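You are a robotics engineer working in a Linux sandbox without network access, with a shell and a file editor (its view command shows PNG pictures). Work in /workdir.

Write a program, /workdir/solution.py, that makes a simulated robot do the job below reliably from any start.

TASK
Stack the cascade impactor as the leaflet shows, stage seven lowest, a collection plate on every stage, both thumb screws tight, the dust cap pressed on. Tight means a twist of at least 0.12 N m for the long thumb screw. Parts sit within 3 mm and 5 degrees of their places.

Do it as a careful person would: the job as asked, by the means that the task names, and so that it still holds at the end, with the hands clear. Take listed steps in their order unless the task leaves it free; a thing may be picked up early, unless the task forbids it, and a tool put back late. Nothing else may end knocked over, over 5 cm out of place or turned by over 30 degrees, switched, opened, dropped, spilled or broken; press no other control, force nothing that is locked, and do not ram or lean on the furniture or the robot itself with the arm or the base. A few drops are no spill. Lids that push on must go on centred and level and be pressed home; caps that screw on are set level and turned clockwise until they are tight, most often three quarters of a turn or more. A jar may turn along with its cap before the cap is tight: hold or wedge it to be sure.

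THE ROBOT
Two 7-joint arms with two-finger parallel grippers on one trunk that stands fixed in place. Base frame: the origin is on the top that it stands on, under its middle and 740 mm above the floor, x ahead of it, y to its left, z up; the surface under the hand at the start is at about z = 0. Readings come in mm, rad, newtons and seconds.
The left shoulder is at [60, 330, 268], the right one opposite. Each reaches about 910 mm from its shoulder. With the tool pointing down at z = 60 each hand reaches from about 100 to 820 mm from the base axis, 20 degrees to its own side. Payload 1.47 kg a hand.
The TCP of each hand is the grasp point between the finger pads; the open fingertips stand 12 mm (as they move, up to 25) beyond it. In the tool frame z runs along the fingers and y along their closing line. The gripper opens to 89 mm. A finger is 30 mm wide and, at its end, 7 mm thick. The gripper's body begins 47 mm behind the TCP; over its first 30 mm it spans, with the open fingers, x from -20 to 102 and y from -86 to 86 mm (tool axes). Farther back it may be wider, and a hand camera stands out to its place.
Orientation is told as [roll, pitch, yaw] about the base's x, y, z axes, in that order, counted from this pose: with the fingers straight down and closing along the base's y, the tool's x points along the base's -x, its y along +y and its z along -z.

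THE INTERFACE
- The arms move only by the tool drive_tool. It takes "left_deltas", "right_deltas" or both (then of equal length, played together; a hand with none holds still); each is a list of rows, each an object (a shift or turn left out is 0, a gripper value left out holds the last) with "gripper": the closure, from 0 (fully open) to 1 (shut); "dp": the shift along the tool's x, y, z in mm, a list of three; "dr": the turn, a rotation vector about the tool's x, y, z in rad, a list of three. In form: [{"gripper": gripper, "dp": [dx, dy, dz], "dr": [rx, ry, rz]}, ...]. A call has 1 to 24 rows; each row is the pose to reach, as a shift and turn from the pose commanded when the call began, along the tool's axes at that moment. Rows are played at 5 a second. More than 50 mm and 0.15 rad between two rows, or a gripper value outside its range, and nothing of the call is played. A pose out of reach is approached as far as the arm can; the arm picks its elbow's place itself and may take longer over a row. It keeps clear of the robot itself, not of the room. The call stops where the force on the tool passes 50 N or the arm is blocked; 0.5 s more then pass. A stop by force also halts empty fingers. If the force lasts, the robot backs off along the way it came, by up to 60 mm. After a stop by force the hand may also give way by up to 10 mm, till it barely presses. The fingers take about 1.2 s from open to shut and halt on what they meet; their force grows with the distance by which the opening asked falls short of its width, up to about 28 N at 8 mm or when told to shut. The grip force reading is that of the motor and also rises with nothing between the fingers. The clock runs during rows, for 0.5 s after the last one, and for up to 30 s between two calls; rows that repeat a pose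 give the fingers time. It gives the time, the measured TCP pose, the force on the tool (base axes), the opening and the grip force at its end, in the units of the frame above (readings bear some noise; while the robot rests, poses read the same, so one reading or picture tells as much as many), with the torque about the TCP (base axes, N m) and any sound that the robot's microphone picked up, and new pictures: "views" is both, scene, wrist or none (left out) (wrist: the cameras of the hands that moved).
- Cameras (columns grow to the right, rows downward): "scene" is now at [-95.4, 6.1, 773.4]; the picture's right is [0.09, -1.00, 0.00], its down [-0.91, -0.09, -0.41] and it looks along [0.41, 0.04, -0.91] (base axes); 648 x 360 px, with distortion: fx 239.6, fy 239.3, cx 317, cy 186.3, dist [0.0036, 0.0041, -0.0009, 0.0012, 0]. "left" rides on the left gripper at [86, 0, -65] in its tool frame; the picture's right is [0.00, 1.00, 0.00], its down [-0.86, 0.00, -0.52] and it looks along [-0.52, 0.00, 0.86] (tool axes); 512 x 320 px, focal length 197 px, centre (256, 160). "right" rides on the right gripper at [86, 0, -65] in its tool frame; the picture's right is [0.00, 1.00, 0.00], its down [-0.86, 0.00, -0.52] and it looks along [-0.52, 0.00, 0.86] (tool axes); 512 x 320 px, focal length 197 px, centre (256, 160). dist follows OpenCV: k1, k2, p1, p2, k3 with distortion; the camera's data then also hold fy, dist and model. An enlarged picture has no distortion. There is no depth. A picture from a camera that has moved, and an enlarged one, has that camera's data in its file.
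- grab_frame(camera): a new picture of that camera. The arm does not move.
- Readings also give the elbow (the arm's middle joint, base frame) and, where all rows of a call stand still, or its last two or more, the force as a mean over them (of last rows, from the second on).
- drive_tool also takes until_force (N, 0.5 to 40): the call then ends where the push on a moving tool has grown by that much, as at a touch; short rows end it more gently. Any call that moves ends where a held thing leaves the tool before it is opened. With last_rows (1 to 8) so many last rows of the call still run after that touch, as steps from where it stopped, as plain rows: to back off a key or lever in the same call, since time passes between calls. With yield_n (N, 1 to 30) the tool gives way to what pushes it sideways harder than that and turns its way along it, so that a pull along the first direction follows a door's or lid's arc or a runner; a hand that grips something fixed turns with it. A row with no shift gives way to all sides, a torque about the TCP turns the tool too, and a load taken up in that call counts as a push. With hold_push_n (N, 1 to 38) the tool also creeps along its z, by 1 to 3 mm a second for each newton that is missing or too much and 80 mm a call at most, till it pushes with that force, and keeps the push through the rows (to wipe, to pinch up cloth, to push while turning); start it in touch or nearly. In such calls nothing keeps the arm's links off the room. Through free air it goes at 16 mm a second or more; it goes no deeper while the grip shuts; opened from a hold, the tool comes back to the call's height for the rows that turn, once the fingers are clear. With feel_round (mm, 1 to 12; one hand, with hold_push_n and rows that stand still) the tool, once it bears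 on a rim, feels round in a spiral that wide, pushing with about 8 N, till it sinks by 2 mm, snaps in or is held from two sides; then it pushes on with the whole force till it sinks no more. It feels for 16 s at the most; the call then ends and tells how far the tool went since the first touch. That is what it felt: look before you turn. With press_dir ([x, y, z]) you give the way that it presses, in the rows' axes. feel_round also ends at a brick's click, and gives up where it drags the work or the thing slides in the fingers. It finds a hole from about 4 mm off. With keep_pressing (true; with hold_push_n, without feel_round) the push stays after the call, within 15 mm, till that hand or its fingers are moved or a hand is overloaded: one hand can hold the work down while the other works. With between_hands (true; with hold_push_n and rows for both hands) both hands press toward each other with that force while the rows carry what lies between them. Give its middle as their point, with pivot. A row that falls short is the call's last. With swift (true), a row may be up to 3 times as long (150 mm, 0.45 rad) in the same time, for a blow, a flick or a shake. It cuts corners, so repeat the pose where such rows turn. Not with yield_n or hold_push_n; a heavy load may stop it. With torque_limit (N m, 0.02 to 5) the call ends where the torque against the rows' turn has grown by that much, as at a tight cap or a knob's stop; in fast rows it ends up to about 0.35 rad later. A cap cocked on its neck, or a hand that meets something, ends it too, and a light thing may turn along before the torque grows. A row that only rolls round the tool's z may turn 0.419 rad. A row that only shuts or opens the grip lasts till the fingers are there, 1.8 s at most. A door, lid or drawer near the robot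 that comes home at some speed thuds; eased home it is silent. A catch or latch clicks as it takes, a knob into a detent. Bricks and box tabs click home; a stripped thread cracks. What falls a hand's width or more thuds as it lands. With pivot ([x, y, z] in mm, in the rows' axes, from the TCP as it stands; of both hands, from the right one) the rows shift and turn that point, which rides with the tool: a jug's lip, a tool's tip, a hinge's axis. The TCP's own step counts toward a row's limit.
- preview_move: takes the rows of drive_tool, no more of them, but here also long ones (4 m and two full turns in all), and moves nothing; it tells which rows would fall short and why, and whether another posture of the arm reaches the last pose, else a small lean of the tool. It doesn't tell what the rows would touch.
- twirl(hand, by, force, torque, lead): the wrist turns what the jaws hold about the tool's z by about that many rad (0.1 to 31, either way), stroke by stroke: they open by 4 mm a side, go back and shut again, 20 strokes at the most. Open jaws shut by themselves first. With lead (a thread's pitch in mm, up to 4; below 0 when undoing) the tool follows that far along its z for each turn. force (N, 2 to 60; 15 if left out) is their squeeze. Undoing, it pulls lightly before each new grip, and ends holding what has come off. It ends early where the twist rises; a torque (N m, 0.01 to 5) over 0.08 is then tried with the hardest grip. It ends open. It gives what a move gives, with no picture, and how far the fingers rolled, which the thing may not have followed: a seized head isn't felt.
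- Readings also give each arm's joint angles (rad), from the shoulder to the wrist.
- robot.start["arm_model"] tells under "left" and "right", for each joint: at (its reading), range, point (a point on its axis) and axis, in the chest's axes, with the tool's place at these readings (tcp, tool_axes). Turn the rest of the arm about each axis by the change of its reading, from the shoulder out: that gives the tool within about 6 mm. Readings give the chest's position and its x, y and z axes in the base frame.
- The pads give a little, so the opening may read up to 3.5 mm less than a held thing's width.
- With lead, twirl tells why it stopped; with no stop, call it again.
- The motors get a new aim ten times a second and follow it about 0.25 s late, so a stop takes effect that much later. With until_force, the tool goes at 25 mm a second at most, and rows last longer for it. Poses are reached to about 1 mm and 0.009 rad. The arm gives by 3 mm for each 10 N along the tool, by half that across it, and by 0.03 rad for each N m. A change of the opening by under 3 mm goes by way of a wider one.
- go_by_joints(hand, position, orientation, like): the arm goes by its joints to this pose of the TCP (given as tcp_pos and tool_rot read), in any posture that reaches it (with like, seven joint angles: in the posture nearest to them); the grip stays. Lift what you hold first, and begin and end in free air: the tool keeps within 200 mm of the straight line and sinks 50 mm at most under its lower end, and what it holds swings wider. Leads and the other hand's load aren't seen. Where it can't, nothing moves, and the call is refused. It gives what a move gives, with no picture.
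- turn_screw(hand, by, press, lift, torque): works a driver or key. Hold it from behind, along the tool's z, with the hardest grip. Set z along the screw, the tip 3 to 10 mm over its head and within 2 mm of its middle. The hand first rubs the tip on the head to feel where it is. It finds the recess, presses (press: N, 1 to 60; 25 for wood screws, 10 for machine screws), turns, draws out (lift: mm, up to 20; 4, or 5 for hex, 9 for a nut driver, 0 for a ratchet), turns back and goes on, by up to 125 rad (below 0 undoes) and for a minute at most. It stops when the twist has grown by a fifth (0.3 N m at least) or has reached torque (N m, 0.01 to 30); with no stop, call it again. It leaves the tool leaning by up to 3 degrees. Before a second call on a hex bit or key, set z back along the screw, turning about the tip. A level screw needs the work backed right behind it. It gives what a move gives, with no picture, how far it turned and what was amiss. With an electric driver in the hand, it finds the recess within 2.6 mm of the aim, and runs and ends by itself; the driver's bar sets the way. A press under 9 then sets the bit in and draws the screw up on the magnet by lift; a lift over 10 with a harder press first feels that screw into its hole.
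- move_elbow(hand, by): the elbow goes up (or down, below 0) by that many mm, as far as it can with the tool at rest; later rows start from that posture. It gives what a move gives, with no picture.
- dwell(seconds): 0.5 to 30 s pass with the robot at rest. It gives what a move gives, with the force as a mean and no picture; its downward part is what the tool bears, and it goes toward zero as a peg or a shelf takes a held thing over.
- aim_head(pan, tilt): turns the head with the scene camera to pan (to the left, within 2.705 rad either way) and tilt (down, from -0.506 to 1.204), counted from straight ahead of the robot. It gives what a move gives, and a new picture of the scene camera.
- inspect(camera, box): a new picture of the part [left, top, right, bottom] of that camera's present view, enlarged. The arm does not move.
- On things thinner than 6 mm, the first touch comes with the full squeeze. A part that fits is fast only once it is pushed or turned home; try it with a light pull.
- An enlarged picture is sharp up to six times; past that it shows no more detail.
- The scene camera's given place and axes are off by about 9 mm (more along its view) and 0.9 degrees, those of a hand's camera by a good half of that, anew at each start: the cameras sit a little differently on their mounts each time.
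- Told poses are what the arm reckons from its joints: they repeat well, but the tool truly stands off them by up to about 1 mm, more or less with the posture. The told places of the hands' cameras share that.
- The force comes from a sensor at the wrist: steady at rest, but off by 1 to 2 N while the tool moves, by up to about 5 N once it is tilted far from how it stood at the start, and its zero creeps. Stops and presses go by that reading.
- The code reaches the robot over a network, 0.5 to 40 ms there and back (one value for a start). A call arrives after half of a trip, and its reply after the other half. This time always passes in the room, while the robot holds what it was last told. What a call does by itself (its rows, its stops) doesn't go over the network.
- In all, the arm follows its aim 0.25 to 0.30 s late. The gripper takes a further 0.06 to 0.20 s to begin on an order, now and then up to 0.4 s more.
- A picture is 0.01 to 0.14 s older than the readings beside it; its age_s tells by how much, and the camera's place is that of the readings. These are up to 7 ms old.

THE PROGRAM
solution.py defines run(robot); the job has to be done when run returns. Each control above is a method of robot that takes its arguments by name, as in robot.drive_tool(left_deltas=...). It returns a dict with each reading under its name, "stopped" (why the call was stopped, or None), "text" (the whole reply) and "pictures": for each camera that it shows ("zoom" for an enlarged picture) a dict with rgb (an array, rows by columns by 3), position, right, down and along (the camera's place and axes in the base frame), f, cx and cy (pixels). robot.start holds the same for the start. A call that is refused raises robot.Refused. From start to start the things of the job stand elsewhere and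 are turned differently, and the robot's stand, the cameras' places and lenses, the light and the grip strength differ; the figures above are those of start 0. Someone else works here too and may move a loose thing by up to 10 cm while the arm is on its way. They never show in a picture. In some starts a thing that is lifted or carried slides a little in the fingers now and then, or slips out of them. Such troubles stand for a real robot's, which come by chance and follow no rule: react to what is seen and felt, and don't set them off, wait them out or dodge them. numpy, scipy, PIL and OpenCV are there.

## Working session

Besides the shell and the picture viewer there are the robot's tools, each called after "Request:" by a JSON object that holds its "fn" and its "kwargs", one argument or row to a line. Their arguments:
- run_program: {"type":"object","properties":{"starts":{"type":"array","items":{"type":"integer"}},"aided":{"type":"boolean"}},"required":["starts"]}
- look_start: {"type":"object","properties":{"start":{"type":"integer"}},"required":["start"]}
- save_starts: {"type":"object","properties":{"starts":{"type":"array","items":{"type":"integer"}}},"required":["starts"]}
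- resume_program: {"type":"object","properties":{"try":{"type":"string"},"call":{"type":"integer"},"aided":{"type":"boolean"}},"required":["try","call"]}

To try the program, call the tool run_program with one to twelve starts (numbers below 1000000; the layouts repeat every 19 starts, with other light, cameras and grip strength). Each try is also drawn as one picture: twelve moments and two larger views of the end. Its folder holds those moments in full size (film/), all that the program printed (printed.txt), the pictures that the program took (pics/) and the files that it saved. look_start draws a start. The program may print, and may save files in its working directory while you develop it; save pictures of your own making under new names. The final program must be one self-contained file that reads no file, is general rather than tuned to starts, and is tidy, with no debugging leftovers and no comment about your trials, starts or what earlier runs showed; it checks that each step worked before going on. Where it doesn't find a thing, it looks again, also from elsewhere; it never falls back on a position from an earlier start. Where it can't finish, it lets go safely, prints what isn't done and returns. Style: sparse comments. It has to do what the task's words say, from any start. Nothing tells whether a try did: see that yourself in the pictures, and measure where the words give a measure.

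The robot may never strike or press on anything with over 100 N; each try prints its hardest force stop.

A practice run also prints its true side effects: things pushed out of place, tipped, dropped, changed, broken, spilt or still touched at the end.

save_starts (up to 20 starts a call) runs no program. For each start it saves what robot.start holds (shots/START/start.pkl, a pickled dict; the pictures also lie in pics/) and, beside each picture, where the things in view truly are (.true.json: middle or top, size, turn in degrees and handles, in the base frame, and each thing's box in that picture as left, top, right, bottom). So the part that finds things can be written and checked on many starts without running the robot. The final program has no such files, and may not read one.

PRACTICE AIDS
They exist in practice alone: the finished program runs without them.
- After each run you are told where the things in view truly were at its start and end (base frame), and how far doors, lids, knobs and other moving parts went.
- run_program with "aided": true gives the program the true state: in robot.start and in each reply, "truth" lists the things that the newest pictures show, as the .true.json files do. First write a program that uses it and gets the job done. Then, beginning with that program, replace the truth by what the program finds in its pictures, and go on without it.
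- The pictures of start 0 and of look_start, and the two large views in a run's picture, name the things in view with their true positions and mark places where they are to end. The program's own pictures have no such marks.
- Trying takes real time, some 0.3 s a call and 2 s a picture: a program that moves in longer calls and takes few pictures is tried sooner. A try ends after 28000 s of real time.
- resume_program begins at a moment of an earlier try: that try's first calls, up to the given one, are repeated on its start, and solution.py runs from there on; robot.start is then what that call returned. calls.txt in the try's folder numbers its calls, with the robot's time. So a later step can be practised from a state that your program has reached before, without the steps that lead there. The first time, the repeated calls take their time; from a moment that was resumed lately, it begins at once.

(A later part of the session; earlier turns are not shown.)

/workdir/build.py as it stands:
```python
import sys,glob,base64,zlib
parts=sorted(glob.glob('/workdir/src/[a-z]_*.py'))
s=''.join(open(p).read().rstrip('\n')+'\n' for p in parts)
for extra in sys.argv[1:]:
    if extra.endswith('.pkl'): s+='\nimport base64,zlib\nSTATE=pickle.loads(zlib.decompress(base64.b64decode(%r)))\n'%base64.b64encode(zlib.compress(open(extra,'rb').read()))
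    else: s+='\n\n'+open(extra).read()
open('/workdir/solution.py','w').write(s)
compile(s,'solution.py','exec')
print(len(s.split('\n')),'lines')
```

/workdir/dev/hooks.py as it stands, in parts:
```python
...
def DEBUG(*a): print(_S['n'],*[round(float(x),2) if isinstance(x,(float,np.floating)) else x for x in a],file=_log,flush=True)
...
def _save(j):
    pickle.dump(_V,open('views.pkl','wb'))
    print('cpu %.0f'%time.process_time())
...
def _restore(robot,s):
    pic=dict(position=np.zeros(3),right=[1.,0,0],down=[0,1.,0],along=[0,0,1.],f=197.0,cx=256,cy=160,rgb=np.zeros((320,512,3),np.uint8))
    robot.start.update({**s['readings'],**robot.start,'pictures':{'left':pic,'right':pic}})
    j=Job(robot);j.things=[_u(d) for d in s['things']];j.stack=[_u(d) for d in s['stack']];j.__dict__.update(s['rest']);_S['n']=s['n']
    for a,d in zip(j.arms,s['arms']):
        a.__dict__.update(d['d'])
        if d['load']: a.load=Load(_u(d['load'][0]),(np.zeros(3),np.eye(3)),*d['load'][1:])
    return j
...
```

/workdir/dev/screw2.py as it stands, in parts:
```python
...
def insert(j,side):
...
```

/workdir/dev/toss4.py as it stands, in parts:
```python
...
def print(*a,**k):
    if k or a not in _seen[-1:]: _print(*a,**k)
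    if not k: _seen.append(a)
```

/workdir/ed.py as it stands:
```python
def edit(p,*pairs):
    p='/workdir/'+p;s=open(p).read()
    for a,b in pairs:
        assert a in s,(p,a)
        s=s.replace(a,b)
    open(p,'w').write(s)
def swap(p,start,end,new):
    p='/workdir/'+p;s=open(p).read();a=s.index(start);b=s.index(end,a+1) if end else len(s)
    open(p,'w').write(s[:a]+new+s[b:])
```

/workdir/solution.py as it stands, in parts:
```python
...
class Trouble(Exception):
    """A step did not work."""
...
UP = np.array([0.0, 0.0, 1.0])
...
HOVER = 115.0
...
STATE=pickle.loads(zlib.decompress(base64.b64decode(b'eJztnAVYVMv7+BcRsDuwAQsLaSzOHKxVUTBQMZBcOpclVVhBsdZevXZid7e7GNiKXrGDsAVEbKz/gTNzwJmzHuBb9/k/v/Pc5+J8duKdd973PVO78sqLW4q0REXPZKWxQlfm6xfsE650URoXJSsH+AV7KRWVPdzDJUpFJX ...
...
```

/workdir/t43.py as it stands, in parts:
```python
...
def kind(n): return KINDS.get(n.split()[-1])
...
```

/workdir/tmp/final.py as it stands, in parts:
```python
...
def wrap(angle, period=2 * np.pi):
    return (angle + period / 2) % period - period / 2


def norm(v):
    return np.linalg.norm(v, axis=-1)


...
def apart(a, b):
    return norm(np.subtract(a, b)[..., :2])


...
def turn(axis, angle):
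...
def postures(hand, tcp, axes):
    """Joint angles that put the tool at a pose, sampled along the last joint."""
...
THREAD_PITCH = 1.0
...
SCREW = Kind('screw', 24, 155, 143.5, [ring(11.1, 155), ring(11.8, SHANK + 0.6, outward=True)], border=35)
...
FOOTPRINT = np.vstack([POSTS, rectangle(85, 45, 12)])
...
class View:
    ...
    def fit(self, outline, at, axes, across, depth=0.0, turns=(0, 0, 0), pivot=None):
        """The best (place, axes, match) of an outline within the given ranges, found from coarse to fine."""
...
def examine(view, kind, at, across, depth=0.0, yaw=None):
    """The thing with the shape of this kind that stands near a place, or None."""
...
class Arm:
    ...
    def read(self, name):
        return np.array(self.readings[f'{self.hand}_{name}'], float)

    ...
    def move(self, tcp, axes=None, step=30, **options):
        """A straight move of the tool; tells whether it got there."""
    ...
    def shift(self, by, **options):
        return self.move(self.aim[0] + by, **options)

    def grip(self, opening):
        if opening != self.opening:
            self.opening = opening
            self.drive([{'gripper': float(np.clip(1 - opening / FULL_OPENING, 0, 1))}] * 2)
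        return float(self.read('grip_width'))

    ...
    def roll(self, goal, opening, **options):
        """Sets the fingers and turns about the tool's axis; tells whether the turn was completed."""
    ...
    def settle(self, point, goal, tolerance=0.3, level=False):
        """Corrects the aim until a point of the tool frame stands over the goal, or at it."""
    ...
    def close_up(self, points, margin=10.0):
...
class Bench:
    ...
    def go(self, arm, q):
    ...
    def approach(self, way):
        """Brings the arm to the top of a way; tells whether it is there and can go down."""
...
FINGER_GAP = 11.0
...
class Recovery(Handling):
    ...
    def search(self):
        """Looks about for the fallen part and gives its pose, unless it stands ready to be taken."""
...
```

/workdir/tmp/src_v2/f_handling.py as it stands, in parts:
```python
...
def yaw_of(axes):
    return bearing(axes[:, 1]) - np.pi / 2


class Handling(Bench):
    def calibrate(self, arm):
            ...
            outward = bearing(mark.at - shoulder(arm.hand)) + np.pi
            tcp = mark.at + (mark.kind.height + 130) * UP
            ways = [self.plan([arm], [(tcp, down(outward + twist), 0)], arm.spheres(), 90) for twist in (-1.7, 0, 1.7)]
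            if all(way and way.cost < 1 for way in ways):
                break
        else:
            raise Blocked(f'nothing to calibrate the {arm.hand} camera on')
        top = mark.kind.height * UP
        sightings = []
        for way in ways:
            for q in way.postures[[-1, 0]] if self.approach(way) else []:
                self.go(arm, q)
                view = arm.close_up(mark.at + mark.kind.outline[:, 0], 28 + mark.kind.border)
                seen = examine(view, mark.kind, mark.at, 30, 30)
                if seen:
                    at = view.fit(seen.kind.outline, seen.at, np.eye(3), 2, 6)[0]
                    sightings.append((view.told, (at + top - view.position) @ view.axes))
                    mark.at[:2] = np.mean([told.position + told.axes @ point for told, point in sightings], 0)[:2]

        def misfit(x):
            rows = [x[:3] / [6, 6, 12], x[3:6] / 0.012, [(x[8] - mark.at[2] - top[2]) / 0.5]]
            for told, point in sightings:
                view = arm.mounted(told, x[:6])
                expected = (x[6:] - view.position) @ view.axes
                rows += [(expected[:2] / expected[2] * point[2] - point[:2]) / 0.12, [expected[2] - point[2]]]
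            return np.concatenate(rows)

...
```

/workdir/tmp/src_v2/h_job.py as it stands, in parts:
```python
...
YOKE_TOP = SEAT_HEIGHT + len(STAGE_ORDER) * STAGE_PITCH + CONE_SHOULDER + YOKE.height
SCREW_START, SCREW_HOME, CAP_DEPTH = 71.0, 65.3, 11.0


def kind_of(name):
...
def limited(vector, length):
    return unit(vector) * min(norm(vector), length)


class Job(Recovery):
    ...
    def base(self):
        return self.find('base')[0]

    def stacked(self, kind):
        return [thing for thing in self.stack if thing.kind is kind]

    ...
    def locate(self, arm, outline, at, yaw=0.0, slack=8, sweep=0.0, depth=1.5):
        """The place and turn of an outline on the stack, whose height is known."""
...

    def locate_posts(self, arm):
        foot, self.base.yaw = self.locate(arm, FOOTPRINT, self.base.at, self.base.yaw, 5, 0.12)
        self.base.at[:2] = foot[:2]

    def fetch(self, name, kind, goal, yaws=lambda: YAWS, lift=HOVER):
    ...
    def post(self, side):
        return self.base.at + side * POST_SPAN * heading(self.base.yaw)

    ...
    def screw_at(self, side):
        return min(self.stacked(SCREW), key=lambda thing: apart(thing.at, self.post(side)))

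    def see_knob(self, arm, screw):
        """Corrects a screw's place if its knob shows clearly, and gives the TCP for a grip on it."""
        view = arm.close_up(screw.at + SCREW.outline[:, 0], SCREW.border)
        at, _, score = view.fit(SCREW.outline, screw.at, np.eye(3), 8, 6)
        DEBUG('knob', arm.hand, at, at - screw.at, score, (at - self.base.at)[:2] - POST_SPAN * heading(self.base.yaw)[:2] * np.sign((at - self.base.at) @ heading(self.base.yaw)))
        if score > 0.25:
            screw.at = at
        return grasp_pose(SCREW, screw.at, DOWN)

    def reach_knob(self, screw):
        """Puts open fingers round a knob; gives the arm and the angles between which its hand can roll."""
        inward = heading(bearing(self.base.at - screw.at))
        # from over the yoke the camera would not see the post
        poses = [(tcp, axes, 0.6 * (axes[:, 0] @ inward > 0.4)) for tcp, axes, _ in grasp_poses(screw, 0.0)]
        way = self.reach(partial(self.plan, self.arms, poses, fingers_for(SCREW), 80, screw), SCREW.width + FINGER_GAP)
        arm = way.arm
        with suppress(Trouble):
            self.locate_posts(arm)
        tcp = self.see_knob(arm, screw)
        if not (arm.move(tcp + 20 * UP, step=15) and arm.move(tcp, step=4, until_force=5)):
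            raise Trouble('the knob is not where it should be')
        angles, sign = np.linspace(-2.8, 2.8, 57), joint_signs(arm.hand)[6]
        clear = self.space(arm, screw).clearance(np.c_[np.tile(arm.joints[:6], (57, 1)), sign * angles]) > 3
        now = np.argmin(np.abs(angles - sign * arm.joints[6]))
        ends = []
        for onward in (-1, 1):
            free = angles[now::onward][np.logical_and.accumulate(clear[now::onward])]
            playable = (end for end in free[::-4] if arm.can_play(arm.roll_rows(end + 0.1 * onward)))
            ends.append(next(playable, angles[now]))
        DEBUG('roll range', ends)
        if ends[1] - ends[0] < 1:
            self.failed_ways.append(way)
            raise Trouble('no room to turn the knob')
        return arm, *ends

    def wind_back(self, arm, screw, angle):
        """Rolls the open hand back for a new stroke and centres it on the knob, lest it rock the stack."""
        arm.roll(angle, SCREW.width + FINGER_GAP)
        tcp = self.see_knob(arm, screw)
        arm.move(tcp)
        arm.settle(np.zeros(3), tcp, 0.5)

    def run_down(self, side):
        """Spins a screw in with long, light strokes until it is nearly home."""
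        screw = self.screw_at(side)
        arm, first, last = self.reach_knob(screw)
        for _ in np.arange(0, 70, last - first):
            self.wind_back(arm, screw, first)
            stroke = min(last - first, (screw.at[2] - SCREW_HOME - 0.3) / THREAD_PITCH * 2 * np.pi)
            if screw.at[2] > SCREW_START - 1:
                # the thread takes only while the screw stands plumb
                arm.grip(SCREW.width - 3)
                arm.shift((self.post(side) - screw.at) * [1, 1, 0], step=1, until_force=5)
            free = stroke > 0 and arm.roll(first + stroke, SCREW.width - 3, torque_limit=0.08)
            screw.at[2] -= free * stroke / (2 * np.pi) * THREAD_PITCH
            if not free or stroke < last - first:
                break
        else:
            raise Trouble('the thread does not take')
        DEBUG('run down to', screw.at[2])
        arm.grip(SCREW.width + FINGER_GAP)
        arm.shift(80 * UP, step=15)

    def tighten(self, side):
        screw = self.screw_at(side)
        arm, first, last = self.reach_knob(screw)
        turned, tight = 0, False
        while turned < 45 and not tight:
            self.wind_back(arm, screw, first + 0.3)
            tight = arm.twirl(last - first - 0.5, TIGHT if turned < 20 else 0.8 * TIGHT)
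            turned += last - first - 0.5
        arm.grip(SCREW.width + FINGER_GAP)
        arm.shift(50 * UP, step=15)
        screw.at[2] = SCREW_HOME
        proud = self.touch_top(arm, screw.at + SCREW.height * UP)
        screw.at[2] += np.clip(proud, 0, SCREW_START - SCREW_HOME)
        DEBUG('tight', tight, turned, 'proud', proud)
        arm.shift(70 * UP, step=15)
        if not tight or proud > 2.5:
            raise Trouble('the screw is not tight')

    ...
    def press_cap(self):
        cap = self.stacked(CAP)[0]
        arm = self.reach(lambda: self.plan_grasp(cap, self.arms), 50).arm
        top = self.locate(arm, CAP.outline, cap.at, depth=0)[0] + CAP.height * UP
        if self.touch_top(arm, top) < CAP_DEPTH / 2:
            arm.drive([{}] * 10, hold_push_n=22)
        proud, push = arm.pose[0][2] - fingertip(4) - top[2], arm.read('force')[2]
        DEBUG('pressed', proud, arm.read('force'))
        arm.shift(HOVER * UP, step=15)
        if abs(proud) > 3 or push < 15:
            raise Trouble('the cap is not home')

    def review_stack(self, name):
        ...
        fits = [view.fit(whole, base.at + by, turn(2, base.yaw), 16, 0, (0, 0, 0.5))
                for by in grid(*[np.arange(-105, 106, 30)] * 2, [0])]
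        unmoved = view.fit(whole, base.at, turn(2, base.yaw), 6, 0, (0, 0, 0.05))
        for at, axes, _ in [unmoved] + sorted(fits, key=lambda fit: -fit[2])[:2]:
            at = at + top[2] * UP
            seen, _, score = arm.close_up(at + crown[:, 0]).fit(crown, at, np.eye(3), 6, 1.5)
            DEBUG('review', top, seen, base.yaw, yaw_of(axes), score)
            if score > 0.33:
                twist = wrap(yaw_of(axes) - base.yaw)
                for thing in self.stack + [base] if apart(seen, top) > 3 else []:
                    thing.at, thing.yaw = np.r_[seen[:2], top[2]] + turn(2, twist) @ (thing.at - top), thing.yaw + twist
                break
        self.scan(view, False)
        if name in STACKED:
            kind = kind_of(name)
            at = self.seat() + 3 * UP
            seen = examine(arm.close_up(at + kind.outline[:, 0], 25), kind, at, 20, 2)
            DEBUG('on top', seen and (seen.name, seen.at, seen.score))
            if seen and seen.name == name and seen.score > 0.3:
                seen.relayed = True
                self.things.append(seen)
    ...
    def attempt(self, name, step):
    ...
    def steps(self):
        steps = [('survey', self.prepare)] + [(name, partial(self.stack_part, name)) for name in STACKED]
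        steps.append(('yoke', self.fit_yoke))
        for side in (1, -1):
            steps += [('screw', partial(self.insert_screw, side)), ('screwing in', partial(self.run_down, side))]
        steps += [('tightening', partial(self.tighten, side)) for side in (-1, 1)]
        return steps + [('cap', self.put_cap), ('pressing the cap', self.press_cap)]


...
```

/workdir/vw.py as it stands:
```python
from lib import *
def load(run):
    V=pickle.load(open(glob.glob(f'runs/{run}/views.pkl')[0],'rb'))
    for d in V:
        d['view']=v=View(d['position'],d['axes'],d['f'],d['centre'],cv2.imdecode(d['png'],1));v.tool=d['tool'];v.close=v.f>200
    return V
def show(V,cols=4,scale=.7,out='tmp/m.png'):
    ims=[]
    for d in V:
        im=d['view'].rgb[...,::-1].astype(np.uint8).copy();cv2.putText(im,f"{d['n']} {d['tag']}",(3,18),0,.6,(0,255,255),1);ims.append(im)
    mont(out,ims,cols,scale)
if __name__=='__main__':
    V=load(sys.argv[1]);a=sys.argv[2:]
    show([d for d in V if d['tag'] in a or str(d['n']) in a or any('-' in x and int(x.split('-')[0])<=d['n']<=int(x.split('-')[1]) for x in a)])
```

View /workdir/tmp/m.png

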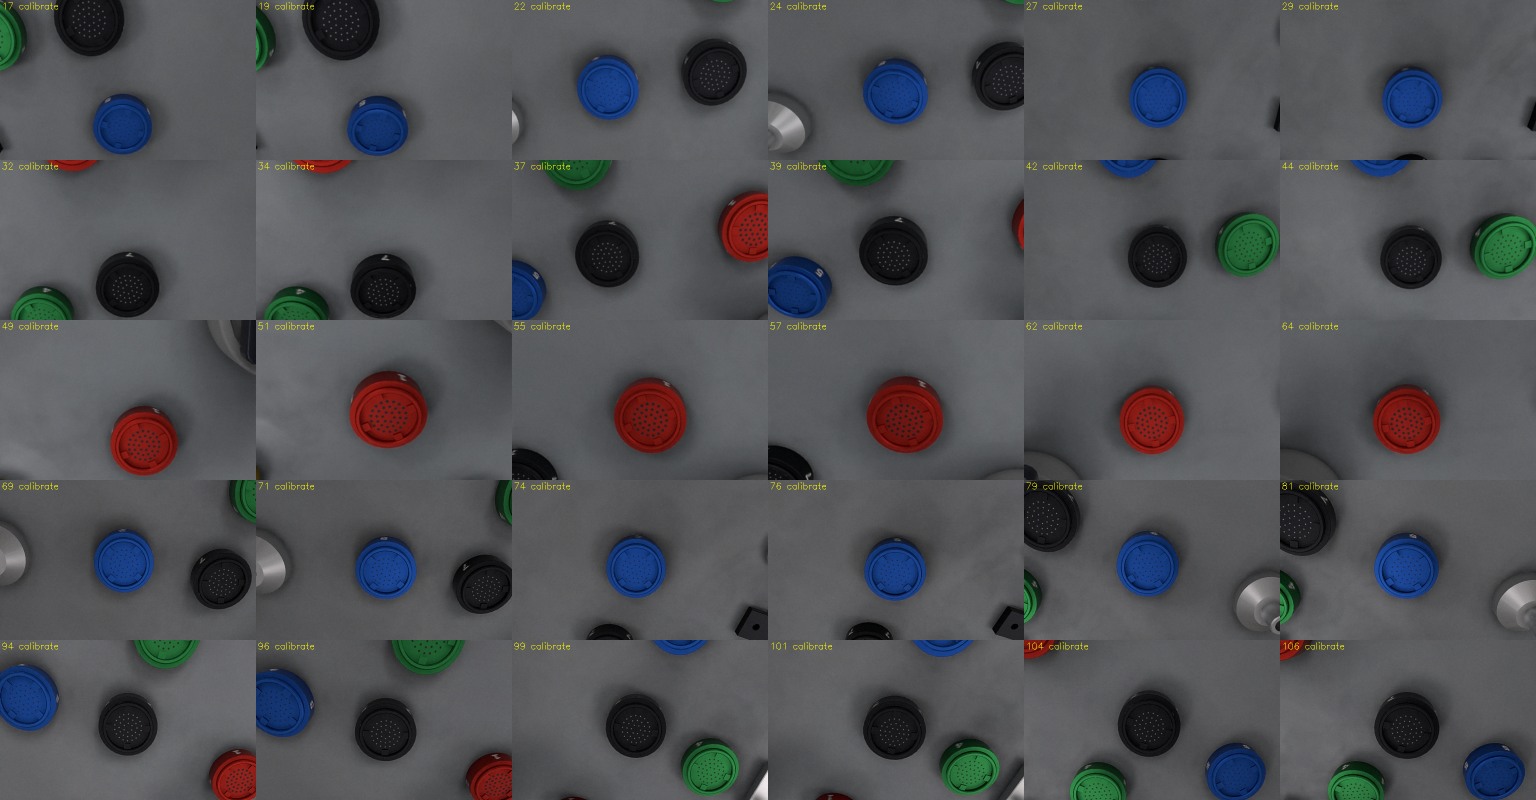

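```bash
cd /workdir; python3 - <<'E'
from ed import *
edit('src/f_handling.py' if False else 'f_handling.py',
("""        sightings = []
        for way in ways:
            for q in way.postures[[-1, 0]] if self.approach(way) else []:
                self.go(arm, q)
                view = arm.close_up(mark.at + mark.kind.outline[:, 0], 28 + mark.kind.border)
                seen = examine(view, mark.kind, mark.at, 30, 30)
                if seen:
                    at = view.fit(seen.kind.outline, seen.at, np.eye(3), 2, 6)[0]
                    sightings.append((view.told, (at + top - view.position) @ view.axes))
                    mark.at[:2] = np.mean([told.position + told.axes @ point for told, point in sightings], 0)[:2]
""","""        sightings, done = [], set()
        for slack, (side, way), level in product((30, 45), enumerate(ways), (-1, 0)):
            if (side, level) not in done and self.approach(way):
                self.go(arm, way.postures[level])
                view = arm.close_up(mark.at + mark.kind.outline[:, 0], slack - 2 + mark.kind.border)
                seen = examine(view, mark.kind, mark.at, slack, 30)
                if seen:
                    at = view.fit(seen.kind.outline, seen.at, np.eye(3), 2, 6)[0]
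                    sightings.append((view.told, (at + top - view.position) @ view.axes))
                    mark.at[:2] = np.mean([told.position + told.axes @ point for told, point in sightings], 0)[:2]
                    done.add((side, level))
"""))
E
cat ed.py; grep -n "plate" runs/040_start245/printed.txt; grep -n -B8 -A8 "TROUBLE plate no hand" runs/040_start245/debug.txt | cut -c1-200
```

```text
def edit(p,*pairs):
    p='/workdir/'+p;s=open(p).read()
    for a,b in pairs:
        assert a in s,(p,a)
        s=s.replace(a,b)
    open(p,'w').write(s)
def swap(p,start,end,new):
    p='/workdir/'+p;s=open(p).read();a=s.index(start);b=s.index(end,a+1) if end else len(s)
    open(p,'w').write(s[:a]+new+s[b:])
1:plate: no hand gets at the plate
198-721 grip True 56.0 27.2 [0.5 0.3 0.4] [ 0.17  0.16 -0.31]
199-724 over left 0.0 cost 1.07 [ 0.21 -1.29 -0.02  3.02 -0.02  1.41 -0.05]
200-725 load [-0.22  0.   24.8 ] [ 0.64  0.15 23.83] 0.46 [ 0.39  0.14 23.97] -0.01 0.47
201-726 locate [216.04 299.63 142.  ] [0.06 0.11 0.45] 0.0 0.4
202-732    * drive_tool left stopped in row 14 (left hand): the force on the tool changed by as much as was asked; the commanded pose now lies on the row's line, as far along as the tool got
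203-732 placed red stage gap 0.81 [ 0.3 -0.1  0.8] [-0.09 -0.02  0.81] drift [1.63 2.31]
204-735 locate [216.1  299.73 142.45] [-0.37 -0.33  0.11] 0.0 0.47
205-735 STATE
206:742 TROUBLE plate no hand gets at the plate
207-747 review [215.73 299.41 160.  ] [215.75 299.53 160.71] 1.45 1.45 0.53
208-748 on top None
209-753 seen plate left [411.35 204.83   0.  ] ('plate', array([413.27, 204.88,   1.38]), 0.6) cost 1.83 [ 0.59  0.11 -0.24  2.6   0.06  0.43 -2.85]
210-760 grip True 38.9 27.9 [ 0.6 -0.1  0.1] [-0.22  0.55  0.31]
211-763 over left 0.0 cost 0.88 [ 0.21 -1.28 -0.02  2.95 -0.02  1.47 -0.05]
212-764 load [-0.22  0.   27.8 ] [ 0.01  0.1  26.82] 0.48 [ 0.42  0.13 26.53] 0.01 0.51
213-765 locate [215.73 299.41 160.  ] [0.02 0.19 0.51] 0.0 0.52
214-771    * drive_tool left stopped in row 12 (left hand): the force on the tool changed by as much as was asked; the commanded pose now lies on the row's line, as far along as the tool gotTraceback (most recent call last):
  File "<stdin>", line 2, in <module>
  File "/workdir/ed.py", line 2, in edit
    p='/workdir/'+p;s=open(p).read()
                      ~~~~^^^
FileNotFoundError: [Errno 2] No such file or directory: '/workdir/f_handling.py'
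```

```bash
cd /workdir; python3 - <<'E'
from ed import *
edit('src/f_handling.py',
("""        sightings = []
        for way in ways:
            for q in way.postures[[-1, 0]] if self.approach(way) else []:
                self.go(arm, q)
                view = arm.close_up(mark.at + mark.kind.outline[:, 0], 28 + mark.kind.border)
                seen = examine(view, mark.kind, mark.at, 30, 30)
                if seen:
                    at = view.fit(seen.kind.outline, seen.at, np.eye(3), 2, 6)[0]
                    sightings.append((view.told, (at + top - view.position) @ view.axes))
                    mark.at[:2] = np.mean([told.position + told.axes @ point for told, point in sightings], 0)[:2]
""","""        sightings, done = [], set()
        for slack, (side, way), level in product((30, 45), enumerate(ways), (-1, 0)):
            if (side, level) not in done and self.approach(way):
                self.go(arm, way.postures[level])
                view = arm.close_up(mark.at + mark.kind.outline[:, 0], slack - 2 + mark.kind.border)
                seen = examine(view, mark.kind, mark.at, slack, 30)
                if seen:
                    at = view.fit(seen.kind.outline, seen.at, np.eye(3), 2, 6)[0]
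                    sightings.append((view.told, (at + top - view.position) @ view.axes))
                    mark.at[:2] = np.mean([told.position + told.axes @ point for told, point in sightings], 0)[:2]
                    done.add((side, level))
"""))
E
cat > t54.py <<'E'
from vw import *
import re
for r in sorted(glob.glob('runs/040_start*')):
    r=r[5:];V=load(r);T=open(f'runs/{r}/debug.txt').read()
    out=[]
    for d in V:
        m=re.search(rf"^{d['n']} locate \[([^\]]*)\] \[([^\]]*)\] (\S+) (\S+)",T,re.M)
        if not m or d['n']<400: continue
        at=np.array(m.group(1).split(),float);by=np.array(m.group(2).split(),float)
        if at[2]!=0 or float(m.group(4))<.2: continue
        S=pickle.load(open(max((f for f in glob.glob(f'runs/{r}/state*.pkl') if int(f.split('state')[1][:-4])<d['n']),key=lambda f:int(f.split('state')[1][:-4])),'rb'))
        yaw=[t for t in S['things'] if t['kind']=='base'][0]['yaw']+float(m.group(3))
        errs=[]
        for k in range(4):
            rng=np.random.default_rng(k+d['n']);off=np.r_[rng.uniform(-8,8,2),0];dy=rng.uniform(-.2,.2)
            a,ax,s=d['view'].fit(FOOTPRINT,(at+by)*[1,1,0]+off,turn(2,yaw+dy),12,1.5,(0,0,.25))
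            errs.append(apart(a,at+by)+60*abs(wrap(yaw_of(ax)-yaw)))
        out.append(f"{m.group(4)} {max(errs):.1f}")
    print(r[-3:],' | '.join(out[:6]))
E
OMP_NUM_THREADS=1 python3 t54.py; OMP_NUM_THREADS=1 python3 vw.py 040_start245 736-754
```

```text
233 0.35 0.1 | 0.33 0.1 | 0.28 0.2 | 0.3 0.2 | 0.32 0.4
234 0.38 0.2 | 0.28 0.3 | 0.34 0.3 | 0.44 0.1 | 0.28 0.3
235 0.33 0.3 | 0.33 0.1 | 0.38 0.2 | 0.36 0.1 | 0.29 0.2
236 0.41 0.2 | 0.37 0.1 | 0.29 0.1 | 0.29 0.1 | 0.29 0.1
237 0.35 0.1 | 0.28 0.1 | 0.27 0.3 | 0.28 0.3 | 0.26 0.3
238 0.4 0.2 | 0.37 0.1 | 0.35 0.3 | 0.34 0.2 | 0.37 0.1
239 0.41 0.4 | 0.36 0.1 | 0.37 0.1 | 0.39 0.1 | 0.29 0.2
240 0.36 0.2 | 0.34 0.1 | 0.47 0.3 | 0.39 0.3 | 0.3 0.2
241 0.38 0.2 | 0.28 0.3 | 0.23 3.7 | 0.28 0.3
243 0.25 0.3 | 0.28 0.2 | 0.27 0.2 | 0.29 0.1 | 0.3 0.3
245 0.41 0.1 | 0.39 0.2 | 0.41 0.1 | 0.37 0.1 | 0.34 0.1
246 0.37 0.2 | 0.31 0.3 | 0.36 0.3 | 0.38 0.1 | 0.3 0.3
```

View /workdir/tmp/m.png

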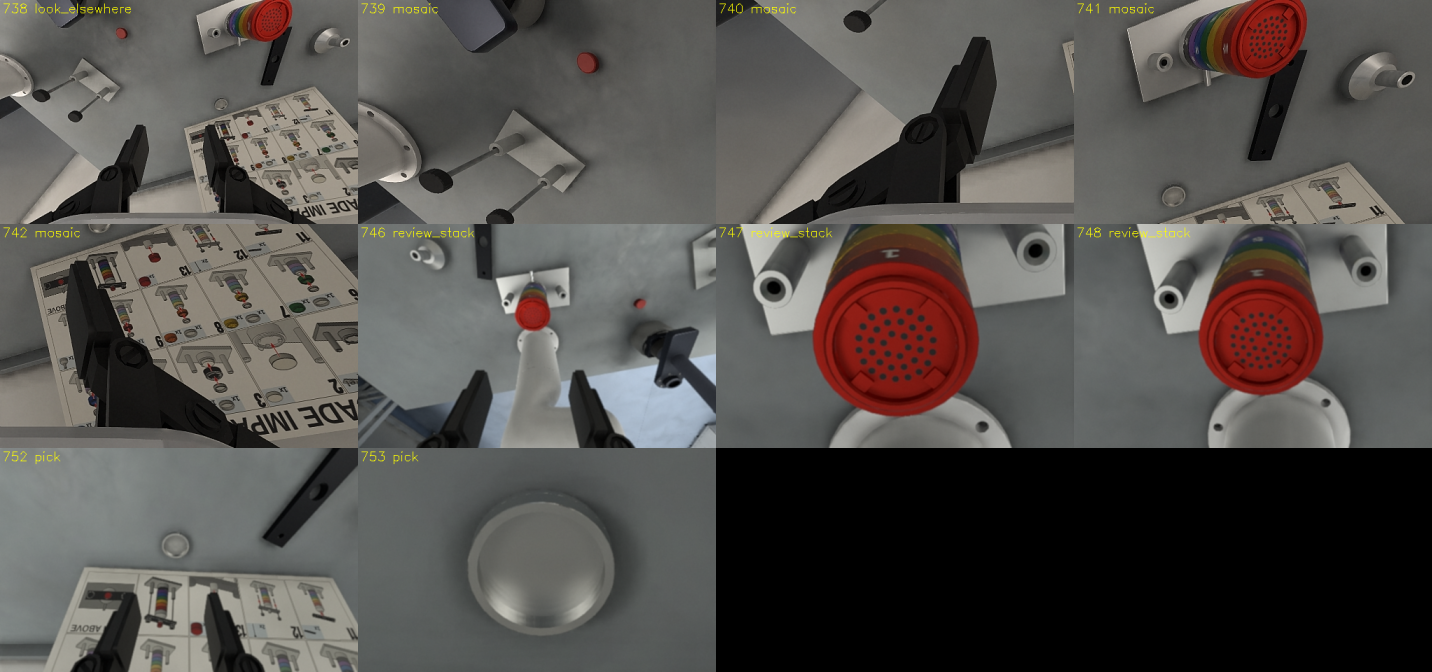

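```bash
cd /workdir; python3 - <<'E'
from ed import *
edit('src/h_job.py',
("""    def locate_posts(self, arm):
        foot, self.base.yaw = self.locate(arm, FOOTPRINT, self.base.at, self.base.yaw, 5, 0.12)
        self.base.at[:2] = foot[:2]
""","""    def place_stack(self, at, yaw):
        """Notes where the base stands, with all that is on it."""
        for thing in [self.base] + self.stack:
            thing.at, thing.yaw = np.r_[at[:2], thing.at[2]], yaw
        for side, screw in zip(SCREW_SIDES, self.stacked(SCREW)):
            screw.at[:2] = self.post(side)[:2]

    def locate_posts(self, arm):
        self.place_stack(*self.locate(arm, FOOTPRINT, self.base.at, self.base.yaw, 12, 0.25))
"""),
("SCREW_START, SCREW_HOME, CAP_DEPTH = 71.0, 65.3, 11.0\n","SCREW_START, SCREW_HOME, CAP_DEPTH = 71.0, 65.3, 11.0\nSCREW_SIDES = (1, -1)\n"),
("        return min(self.stacked(SCREW), key=lambda thing: apart(thing.at, self.post(side)))\n",
 "        return self.stacked(SCREW)[SCREW_SIDES.index(side)]\n"),
("view.fit(SCREW.outline, screw.at, np.eye(3), 8, 6)","view.fit(SCREW.outline, screw.at, np.eye(3), 10, 6)"),
("""                twist = wrap(yaw_of(axes) - base.yaw)
                for thing in self.stack + [base] if apart(seen, top) > 3 else []:
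                    thing.at, thing.yaw = np.r_[seen[:2], top[2]] + turn(2, twist) @ (thing.at - top), thing.yaw + twist
                break
""","""                if apart(seen, top) > 3 or abs(wrap(yaw_of(axes) - base.yaw)) > 0.04:
                    self.place_stack(seen, yaw_of(axes))
                break
"""),
("""        for side in (1, -1):
            steps += [""","""        for side in SCREW_SIDES:
            steps += ["""),
("partial(self.tighten, side)) for side in (-1, 1)]","partial(self.tighten, side)) for side in reversed(SCREW_SIDES)]"),
("""            self.wind_back(arm, screw, first + 0.3)
""","""            tcp = self.wind_back(arm, screw, first + 0.3)
            arm.move(tcp)
            arm.settle(np.zeros(3), tcp, 0.5)
"""))
swap('src/h_job.py','    def wind_back(','            free = stroke > 0','''    def wind_back(self, arm, screw, angle):
        """Rolls the open hand back for a new stroke, and gives the TCP for a grip on the knob."""
        arm.roll(angle, SCREW.width + FINGER_GAP)
        return self.see_knob(arm, screw)

    def run_down(self, side):
        """Spins a screw in with long, light strokes until it is nearly home."""
        screw = self.screw_at(side)
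        arm, first, last = self.reach_knob(screw)
        for _ in np.arange(0, 70, last - first):
            tcp = self.wind_back(arm, screw, first)
            plumb = (self.post(side) - screw.at) * [1, 1, 0]
            if screw.at[2] > SCREW_START - 1 and norm(plumb) > 4.5:
                # the thread takes only while the screw stands plumb
                arm.move(tcp)
                arm.grip(SCREW.width - 3)
                arm.shift(plumb, step=1, until_force=5)
            else:
                # a hand that went along with the knob would walk the stack away
                arm.move(tcp + limited(plumb, 4))
            stroke = min(last - first, (screw.at[2] - SCREW_HOME - 0.3) / THREAD_PITCH * 2 * np.pi)
''')
E
grep -n "def review_stack" -A32 src/h_job.py | sed -n 8,24p
cat > dev/res2.py <<'E'
def run(robot):
    j=_restore(robot,STATE)
    try:
        for a in j.arms: a.aim=a.pose
        steps=j.steps();k=len(j.stack)+1+(len(j.stacked(SCREW))==2)
        for name,step in steps[k:]:
            j.attempt(name,step);DEBUG('STEP',name)
        print('DONE')
    except Exception: print(traceback.format_exc()[-700:])
    _save(j)
E
python3 build.py dev/hooks.py runs/040_start241/state663.pkl dev/res2.py
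```

```text
394-        poses = [(top + 150 * UP, down(yaw, lean), -lean) for yaw in YAWS for lean in (0, -0.2)]
395-        arm = self.reach(lambda: self.plan(arms, poses, hand_spheres(60), 0), 60).arm
396-        whole = np.vstack([crown + np.outer([1, 0, 0], top[2] * UP), FOOTPRINT])
397-        view = arm.picture()
398-        fits = [view.fit(whole, base.at + by, turn(2, base.yaw), 16, 0, (0, 0, 0.5))
399-                for by in grid(*[np.arange(-105, 106, 30)] * 2, [0])]
400-        unmoved = view.fit(whole, base.at, turn(2, base.yaw), 6, 0, (0, 0, 0.05))
401-        for at, axes, _ in [unmoved] + sorted(fits, key=lambda fit: -fit[2])[:2]:
402-            at = at + top[2] * UP
403-            seen, _, score = arm.close_up(at + crown[:, 0]).fit(crown, at, np.eye(3), 6, 1.5)
404-            DEBUG('review', top, seen, base.yaw, yaw_of(axes), score)
405-            if score > 0.33:
406-                twist = wrap(yaw_of(axes) - base.yaw)
407-                for thing in self.stack + [base] if apart(seen, top) > 3 else []:
408-                    thing.at, thing.yaw = np.r_[seen[:2], top[2]] + turn(2, twist) @ (thing.at - top), thing.yaw + twist
409-                break
410-        self.scan(view, False)
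2440 lines  File "<stdin>", line 6
    ""","""    def place_stack(self, at, yaw):
        ^^^^^^^^^^^^^^^^^^^^^^^^^^^^^^^^^^^^^^
SyntaxError: invalid syntax. Perhaps you forgot a comma?
```

Request:
{"fn": "resume_program", "kwargs": {
  "try": "040_start241",
  "call": 663
}}

```text
start 241: the program ran to its end; ended at 1196 s after 246 calls; force stops 0; side effects: ci screw1 is still touched; picture: runs/043_start241/film.png
truly, at the start (base frame, mm): impactor base middle [337.0, -226.0, 38.0], turned -47.0 degrees; backup filter middle [415.0, -42.0, 5.0], turned -138.0 degrees; black jet stage middle [210.0, -39.0, 11.0], turned -37.0 degrees; collection plate middle [250.0, -339.0, 5.0], turned 37.0 degrees; purple jet stage middle [468.0, -102.0, 11.0], turned -97.0 degrees; collection plate middle [468.0, -305.0, 5.0], turned 156.0 degrees; blue jet stage middle [284.0, 24.0, 11.0], turned 9.0 degrees; collection plate middle [656.0, -267.0, 5.0], turned -84.0 degrees; green jet stage middle [256.0, -110.0, 11.0], turned -46.0 degrees; collection plate middle [777.0, -366.0, 5.0], turned -171.0 degrees; yellow jet stage middle [153.0, -245.0, 11.0], turned 172.0 degrees; collection plate middle [574.0, -426.0, 5.0], turned 154.0 degrees; orange jet stage middle [94.0, 112.0, 11.0], turned 35.0 degrees; collection plate middle [502.0, -502.0, 5.0], turned 14.0 degrees; red jet stage middle [99.0, -102.0, 11.0], turned 20.0 degrees; collection plate middle [506.0, -377.0, 5.0], turned -173.0 degrees
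truly, at the end (base frame, mm): impactor base middle [328.0, -225.0, 38.0], turned -46.0 degrees; black jet stage middle [327.0, -226.0, 45.0], turned -6.0 degrees; purple jet stage middle [327.0, -226.0, 63.0], turned -36.0 degrees; blue jet stage middle [328.0, -226.0, 81.0], turned 10.0 degrees; green jet stage middle [328.0, -226.0, 99.0], turned -151.0 degrees; yellow jet stage middle [328.0, -226.0, 117.0], turned 112.0 degrees; orange jet stage middle [328.0, -225.0, 135.0], turned -9.0 degrees; red jet stage middle [328.0, -225.0, 153.0], turned 51.0 degrees; inlet cone middle [327.0, -226.0, 191.0], turned -85.0 degrees; clamp yoke middle [327.0, -226.0, 197.0], turned 134.0 degrees; long thumb screw middle [285.0, -183.0, 143.0], turned 56.0 degrees; long thumb screw middle [368.0, -270.0, 143.0], turned 38.0 degrees; dust cap middle [602.0, -322.0, 8.0], turned -119.0 degrees; leaflet middle [655.0, -19.0, 133.0], turned -36.0 degrees; screw stand middle [609.0, -554.0, 30.0], turned 75.0 degrees
tightening: the knob is not where it should be
tightening: the knob is not where it should be
tightening: the knob is not where it should be
tightening: the knob is not where it should be
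tightening: the knob is not where it should be
tightening: the knob is not where it should be
Traceback (most recent call last):
  File "solution.py", line 2436, in run
    j.attempt(name,step);DEBUG('STEP',name)
    ~~~~~~~~~^^^^^^^^^^^
  File "solution.py", line 2338, in attempt
    raise Trouble('gave up after six attempts')
<run_path>.Trouble: gave up after six attempts

cpu 37
```

```bash
cd /workdir; cat > tmp/e1.py <<'E'
import sys; sys.path.insert(0,'/workdir')
from ed import *
edit('src/h_job.py',
('''    def locate_posts(self, arm):
        foot, self.base.yaw = self.locate(arm, FOOTPRINT, self.base.at, self.base.yaw, 5, 0.12)
        self.base.at[:2] = foot[:2]
''','''    def place_stack(self, at, yaw):
        """Notes where the base stands, with all that is on it."""
        for thing in [self.base] + self.stack:
            thing.at, thing.yaw = np.r_[at[:2], thing.at[2]], yaw
        for side, screw in zip(SCREW_SIDES, self.stacked(SCREW)):
            screw.at[:2] = self.post(side)[:2]

    def locate_posts(self, arm):
        self.place_stack(*self.locate(arm, FOOTPRINT, self.base.at, self.base.yaw, 12, 0.25))
'''),
("SCREW_START, SCREW_HOME, CAP_DEPTH = 71.0, 65.3, 11.0\n","SCREW_START, SCREW_HOME, CAP_DEPTH = 71.0, 65.3, 11.0\nSCREW_SIDES = (1, -1)\n"),
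("        return min(self.stacked(SCREW), key=lambda thing: apart(thing.at, self.post(side)))\n",
 "        return self.stacked(SCREW)[SCREW_SIDES.index(side)]\n"),
("view.fit(SCREW.outline, screw.at, np.eye(3), 8, 6)","view.fit(SCREW.outline, screw.at, np.eye(3), 10, 6)"),
('''                twist = wrap(yaw_of(axes) - base.yaw)
                for thing in self.stack + [base] if apart(seen, top) > 3 else []:
                    thing.at, thing.yaw = np.r_[seen[:2], top[2]] + turn(2, twist) @ (thing.at - top), thing.yaw + twist
                break
''','''                if apart(seen, top) > 3 or abs(wrap(yaw_of(axes) - base.yaw)) > 0.04:
                    self.place_stack(seen, yaw_of(axes))
                break
'''),
('''        for side in (1, -1):
            steps += [''','''        for side in SCREW_SIDES:
            steps += ['''),
("partial(self.tighten, side)) for side in (-1, 1)]","partial(self.tighten, side)) for side in reversed(SCREW_SIDES)]"),
('''            self.wind_back(arm, screw, first + 0.3)
''','''            tcp = self.wind_back(arm, screw, first + 0.3)
            arm.move(tcp)
            arm.settle(np.zeros(3), tcp, 0.5)
'''),
('''            raise Trouble('the knob is not where it should be')
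''','''            arm.shift(HOVER * UP, step=15)
            raise Trouble('the knob is not where it should be')
'''))
swap('src/h_job.py','    def wind_back(','            free = stroke > 0','''    def wind_back(self, arm, screw, angle):
        """Rolls the open hand back for a new stroke, and gives the TCP for a grip on the knob."""
        arm.roll(angle, SCREW.width + FINGER_GAP)
        return self.see_knob(arm, screw)

    def run_down(self, side):
        """Spins a screw in with long, light strokes until it is nearly home."""
        screw = self.screw_at(side)
        arm, first, last = self.reach_knob(screw)
        for _ in np.arange(0, 70, last - first):
            tcp = self.wind_back(arm, screw, first)
            plumb = (self.post(side) - screw.at) * [1, 1, 0]
            if screw.at[2] > SCREW_START - 1 and norm(plumb) > 4.5:
                # the thread takes only while the screw stands plumb
                arm.move(tcp)
                arm.grip(SCREW.width - 3)
                arm.shift(plumb, step=1, until_force=5)
            else:
                # a hand that went along with the knob would walk the stack away
                arm.move(tcp + limited(plumb, 4))
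            stroke = min(last - first, (screw.at[2] - SCREW_HOME - 0.3) / THREAD_PITCH * 2 * np.pi)
''')
E
python3 tmp/e1.py && python3 build.py dev/hooks.py runs/040_start241/state663.pkl dev/res2.py && grep -c place_stack solution.py
```

```text
2452 lines
3
```

```bash
cd /workdir; python3 - <<'E'
from ed import *
edit('src/h_job.py',("turn(2, base.yaw), 6, 0, (0, 0, 0.05))","turn(2, base.yaw), 6, 0, (0, 0, 0.25))"))
E
python3 build.py dev/hooks.py runs/040_start241/state663.pkl dev/res2.py
```

```text
2452 lines
```

Request:
{"fn": "resume_program", "kwargs": {
  "try": "040_start241",
  "call": 663
}}

```text
start 241: the program ran to its end; ended at 1139 s after 186 calls; force stops 0; side effects: none; picture: runs/044_start241/film.png
truly, at the start (base frame, mm): impactor base middle [337.0, -226.0, 38.0], turned -47.0 degrees; backup filter middle [415.0, -42.0, 5.0], turned -138.0 degrees; black jet stage middle [210.0, -39.0, 11.0], turned -37.0 degrees; collection plate middle [250.0, -339.0, 5.0], turned 37.0 degrees; purple jet stage middle [468.0, -102.0, 11.0], turned -97.0 degrees; collection plate middle [468.0, -305.0, 5.0], turned 156.0 degrees; blue jet stage middle [284.0, 24.0, 11.0], turned 9.0 degrees; collection plate middle [656.0, -267.0, 5.0], turned -84.0 degrees; green jet stage middle [256.0, -110.0, 11.0], turned -46.0 degrees; collection plate middle [777.0, -366.0, 5.0], turned -171.0 degrees; yellow jet stage middle [153.0, -245.0, 11.0], turned 172.0 degrees; collection plate middle [574.0, -426.0, 5.0], turned 154.0 degrees; orange jet stage middle [94.0, 112.0, 11.0], turned 35.0 degrees; collection plate middle [502.0, -502.0, 5.0], turned 14.0 degrees; red jet stage middle [99.0, -102.0, 11.0], turned 20.0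 degrees; collection plate middle [506.0, -377.0, 5.0], turned -173.0 degrees
truly, at the end (base frame, mm): impactor base middle [336.0, -227.0, 38.0], turned -48.0 degrees; black jet stage middle [334.0, -228.0, 45.0], turned -8.0 degrees; purple jet stage middle [335.0, -228.0, 63.0], turned -38.0 degrees; blue jet stage middle [335.0, -228.0, 81.0], turned 9.0 degrees; green jet stage middle [335.0, -228.0, 99.0], turned -152.0 degrees; yellow jet stage middle [335.0, -228.0, 117.0], turned 110.0 degrees; orange jet stage middle [335.0, -227.0, 135.0], turned -11.0 degrees; red jet stage middle [335.0, -227.0, 153.0], turned 50.0 degrees; inlet cone middle [335.0, -228.0, 191.0], turned -87.0 degrees; clamp yoke middle [334.0, -228.0, 197.0], turned 132.0 degrees; long thumb screw middle [293.0, -184.0, 143.0], turned 61.0 degrees; long thumb screw middle [374.0, -273.0, 143.0], turned 17.0 degrees; dust cap middle [335.0, -228.0, 219.0], turned -104.0 degrees; leaflet middle [655.0, -19.0, 133.0], turned -36.0 degrees
DONE
cpu 9
```

```bash
cd /workdir; grep -E "knob|locate|STEP|tight|press|run down|twirl" runs/044_start241/debug.txt | cut -c1-150
```

```text
665 locate [ 334.04 -227.04    0.  ] [-1.08 -0.76 -0.96] 0.0 0.29
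666 knob right [ 375.39 -271.87   72.35] [ 1.52 -0.17  1.35] 0.61 [ 1.52 -0.17]
672 knob right [ 373.85 -270.88   71.62] [-1.54  0.99 -0.74] 0.5 [-0.02  0.82]
676 knob right [ 372.43 -273.04   71.04] [-1.42 -2.16  0.31] 0.49 [-1.44 -1.34]
680 knob right [ 372.73 -273.3    69.82] [ 0.29 -0.26 -0.33] 0.5 [-1.14 -1.6 ]
684 knob right [ 372.17 -272.93   69.24] [-0.56  0.37  0.31] 0.51 [-1.7  -1.23]
688 knob right [ 372.36 -272.85   68.69] [0.19 0.08 0.34] 0.52 [-1.51 -1.15]
692 knob right [ 372.38 -272.73   67.58] [ 0.02  0.12 -0.22] 0.54 [-1.49 -1.04]
696 knob right [ 372.66 -272.94   66.69] [ 0.27 -0.2   0.  ] 0.52 [-1.21 -1.24]
700 knob right [ 372.71 -272.89   66.16] [0.05 0.05 0.36] 0.54 [-1.16 -1.19]
702 run down to 66.16
704 STEP screwing in
732 STEP screw
734 locate [ 332.96 -227.8     0.  ] [-0.09 -1.44 -0.84] -0.03 0.43
735 knob right [ 294.17 -183.78   72.04] [1.12 0.58 1.04] 0.57 [1.12 0.58]
741 knob right [ 292.85 -183.83   71.6 ] [-1.32 -0.06 -0.44] 0.52 [-0.21  0.52]
745 knob right [ 291.54 -183.87   70.71] [-1.3  -0.03  0.  ] 0.46 [-1.51  0.49]
749 knob right [ 291.49 -184.05   69.82] [-0.06 -0.18  0.  ] 0.46 [-1.57  0.31]
753 knob right [ 291.24 -184.     69.32] [-0.25  0.05  0.39] 0.48 [-1.81  0.35]
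757 knob right [ 291.42 -183.64   68.56] [0.18 0.36 0.13] 0.49 [-1.64  0.72]
761 knob right [ 291.42 -183.98   67.89] [-0.   -0.34  0.22] 0.48 [-1.64  0.38]
765 knob right [ 291.42 -184.12   67.15] [ 0.01 -0.14  0.15] 0.47 [-1.63  0.24]
769 knob right [ 291.24 -183.97   66.52] [-0.19  0.15  0.26] 0.47 [-1.82  0.39]
771 run down to 66.52
773 STEP screwing in
776 locate [ 332.87 -229.24    0.  ] [-0.62  0.05 -0.57] 0.01 0.33
777 knob right [ 292.61 -184.42   66.11] [ 0.77  0.42 -0.41] 0.54 [0.77 0.42]
783 knob right [ 291.64 -183.9    65.56] [-0.96  0.53 -0.55] 0.48 [-0.19  0.95]
785    * twirl right fingers rolled: 0.035 | strokes: 2 | stopped: the twist at the wrist rose to the torque asked for
791 tight True 5.1 proud 0.55
792 STEP tightening
796 locate [ 332.25 -229.19    0.  ] [-0.35  1.01 -1.5 ] -0.01 0.31
797 knob right [ 372.9  -274.15   66.16] [ 0.79 -1.43  0.  ] 0.66 [ 0.79 -1.43]
803 knob right [ 372.02 -272.78   66.  ] [-0.88  1.37 -0.15] 0.59 [-0.09 -0.06]
805    * twirl right fingers rolled: 0.035 | strokes: 2 | stopped: the twist at the wrist rose to the torque asked for
811 tight True 5.1 proud 0.35
812 STEP tightening
828 locate [ 331.9  -228.19  222.  ] [ 1.65 -0.22  0.  ] 0.0 0.63
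839 STEP cap
843 locate [ 333.55 -228.4   211.  ] [-0.24  0.11  0.  ] 0.0 0.45
848 pressed -0.85 [-6.8 -4.2 22.9]
849 STEP pressing the cap
```

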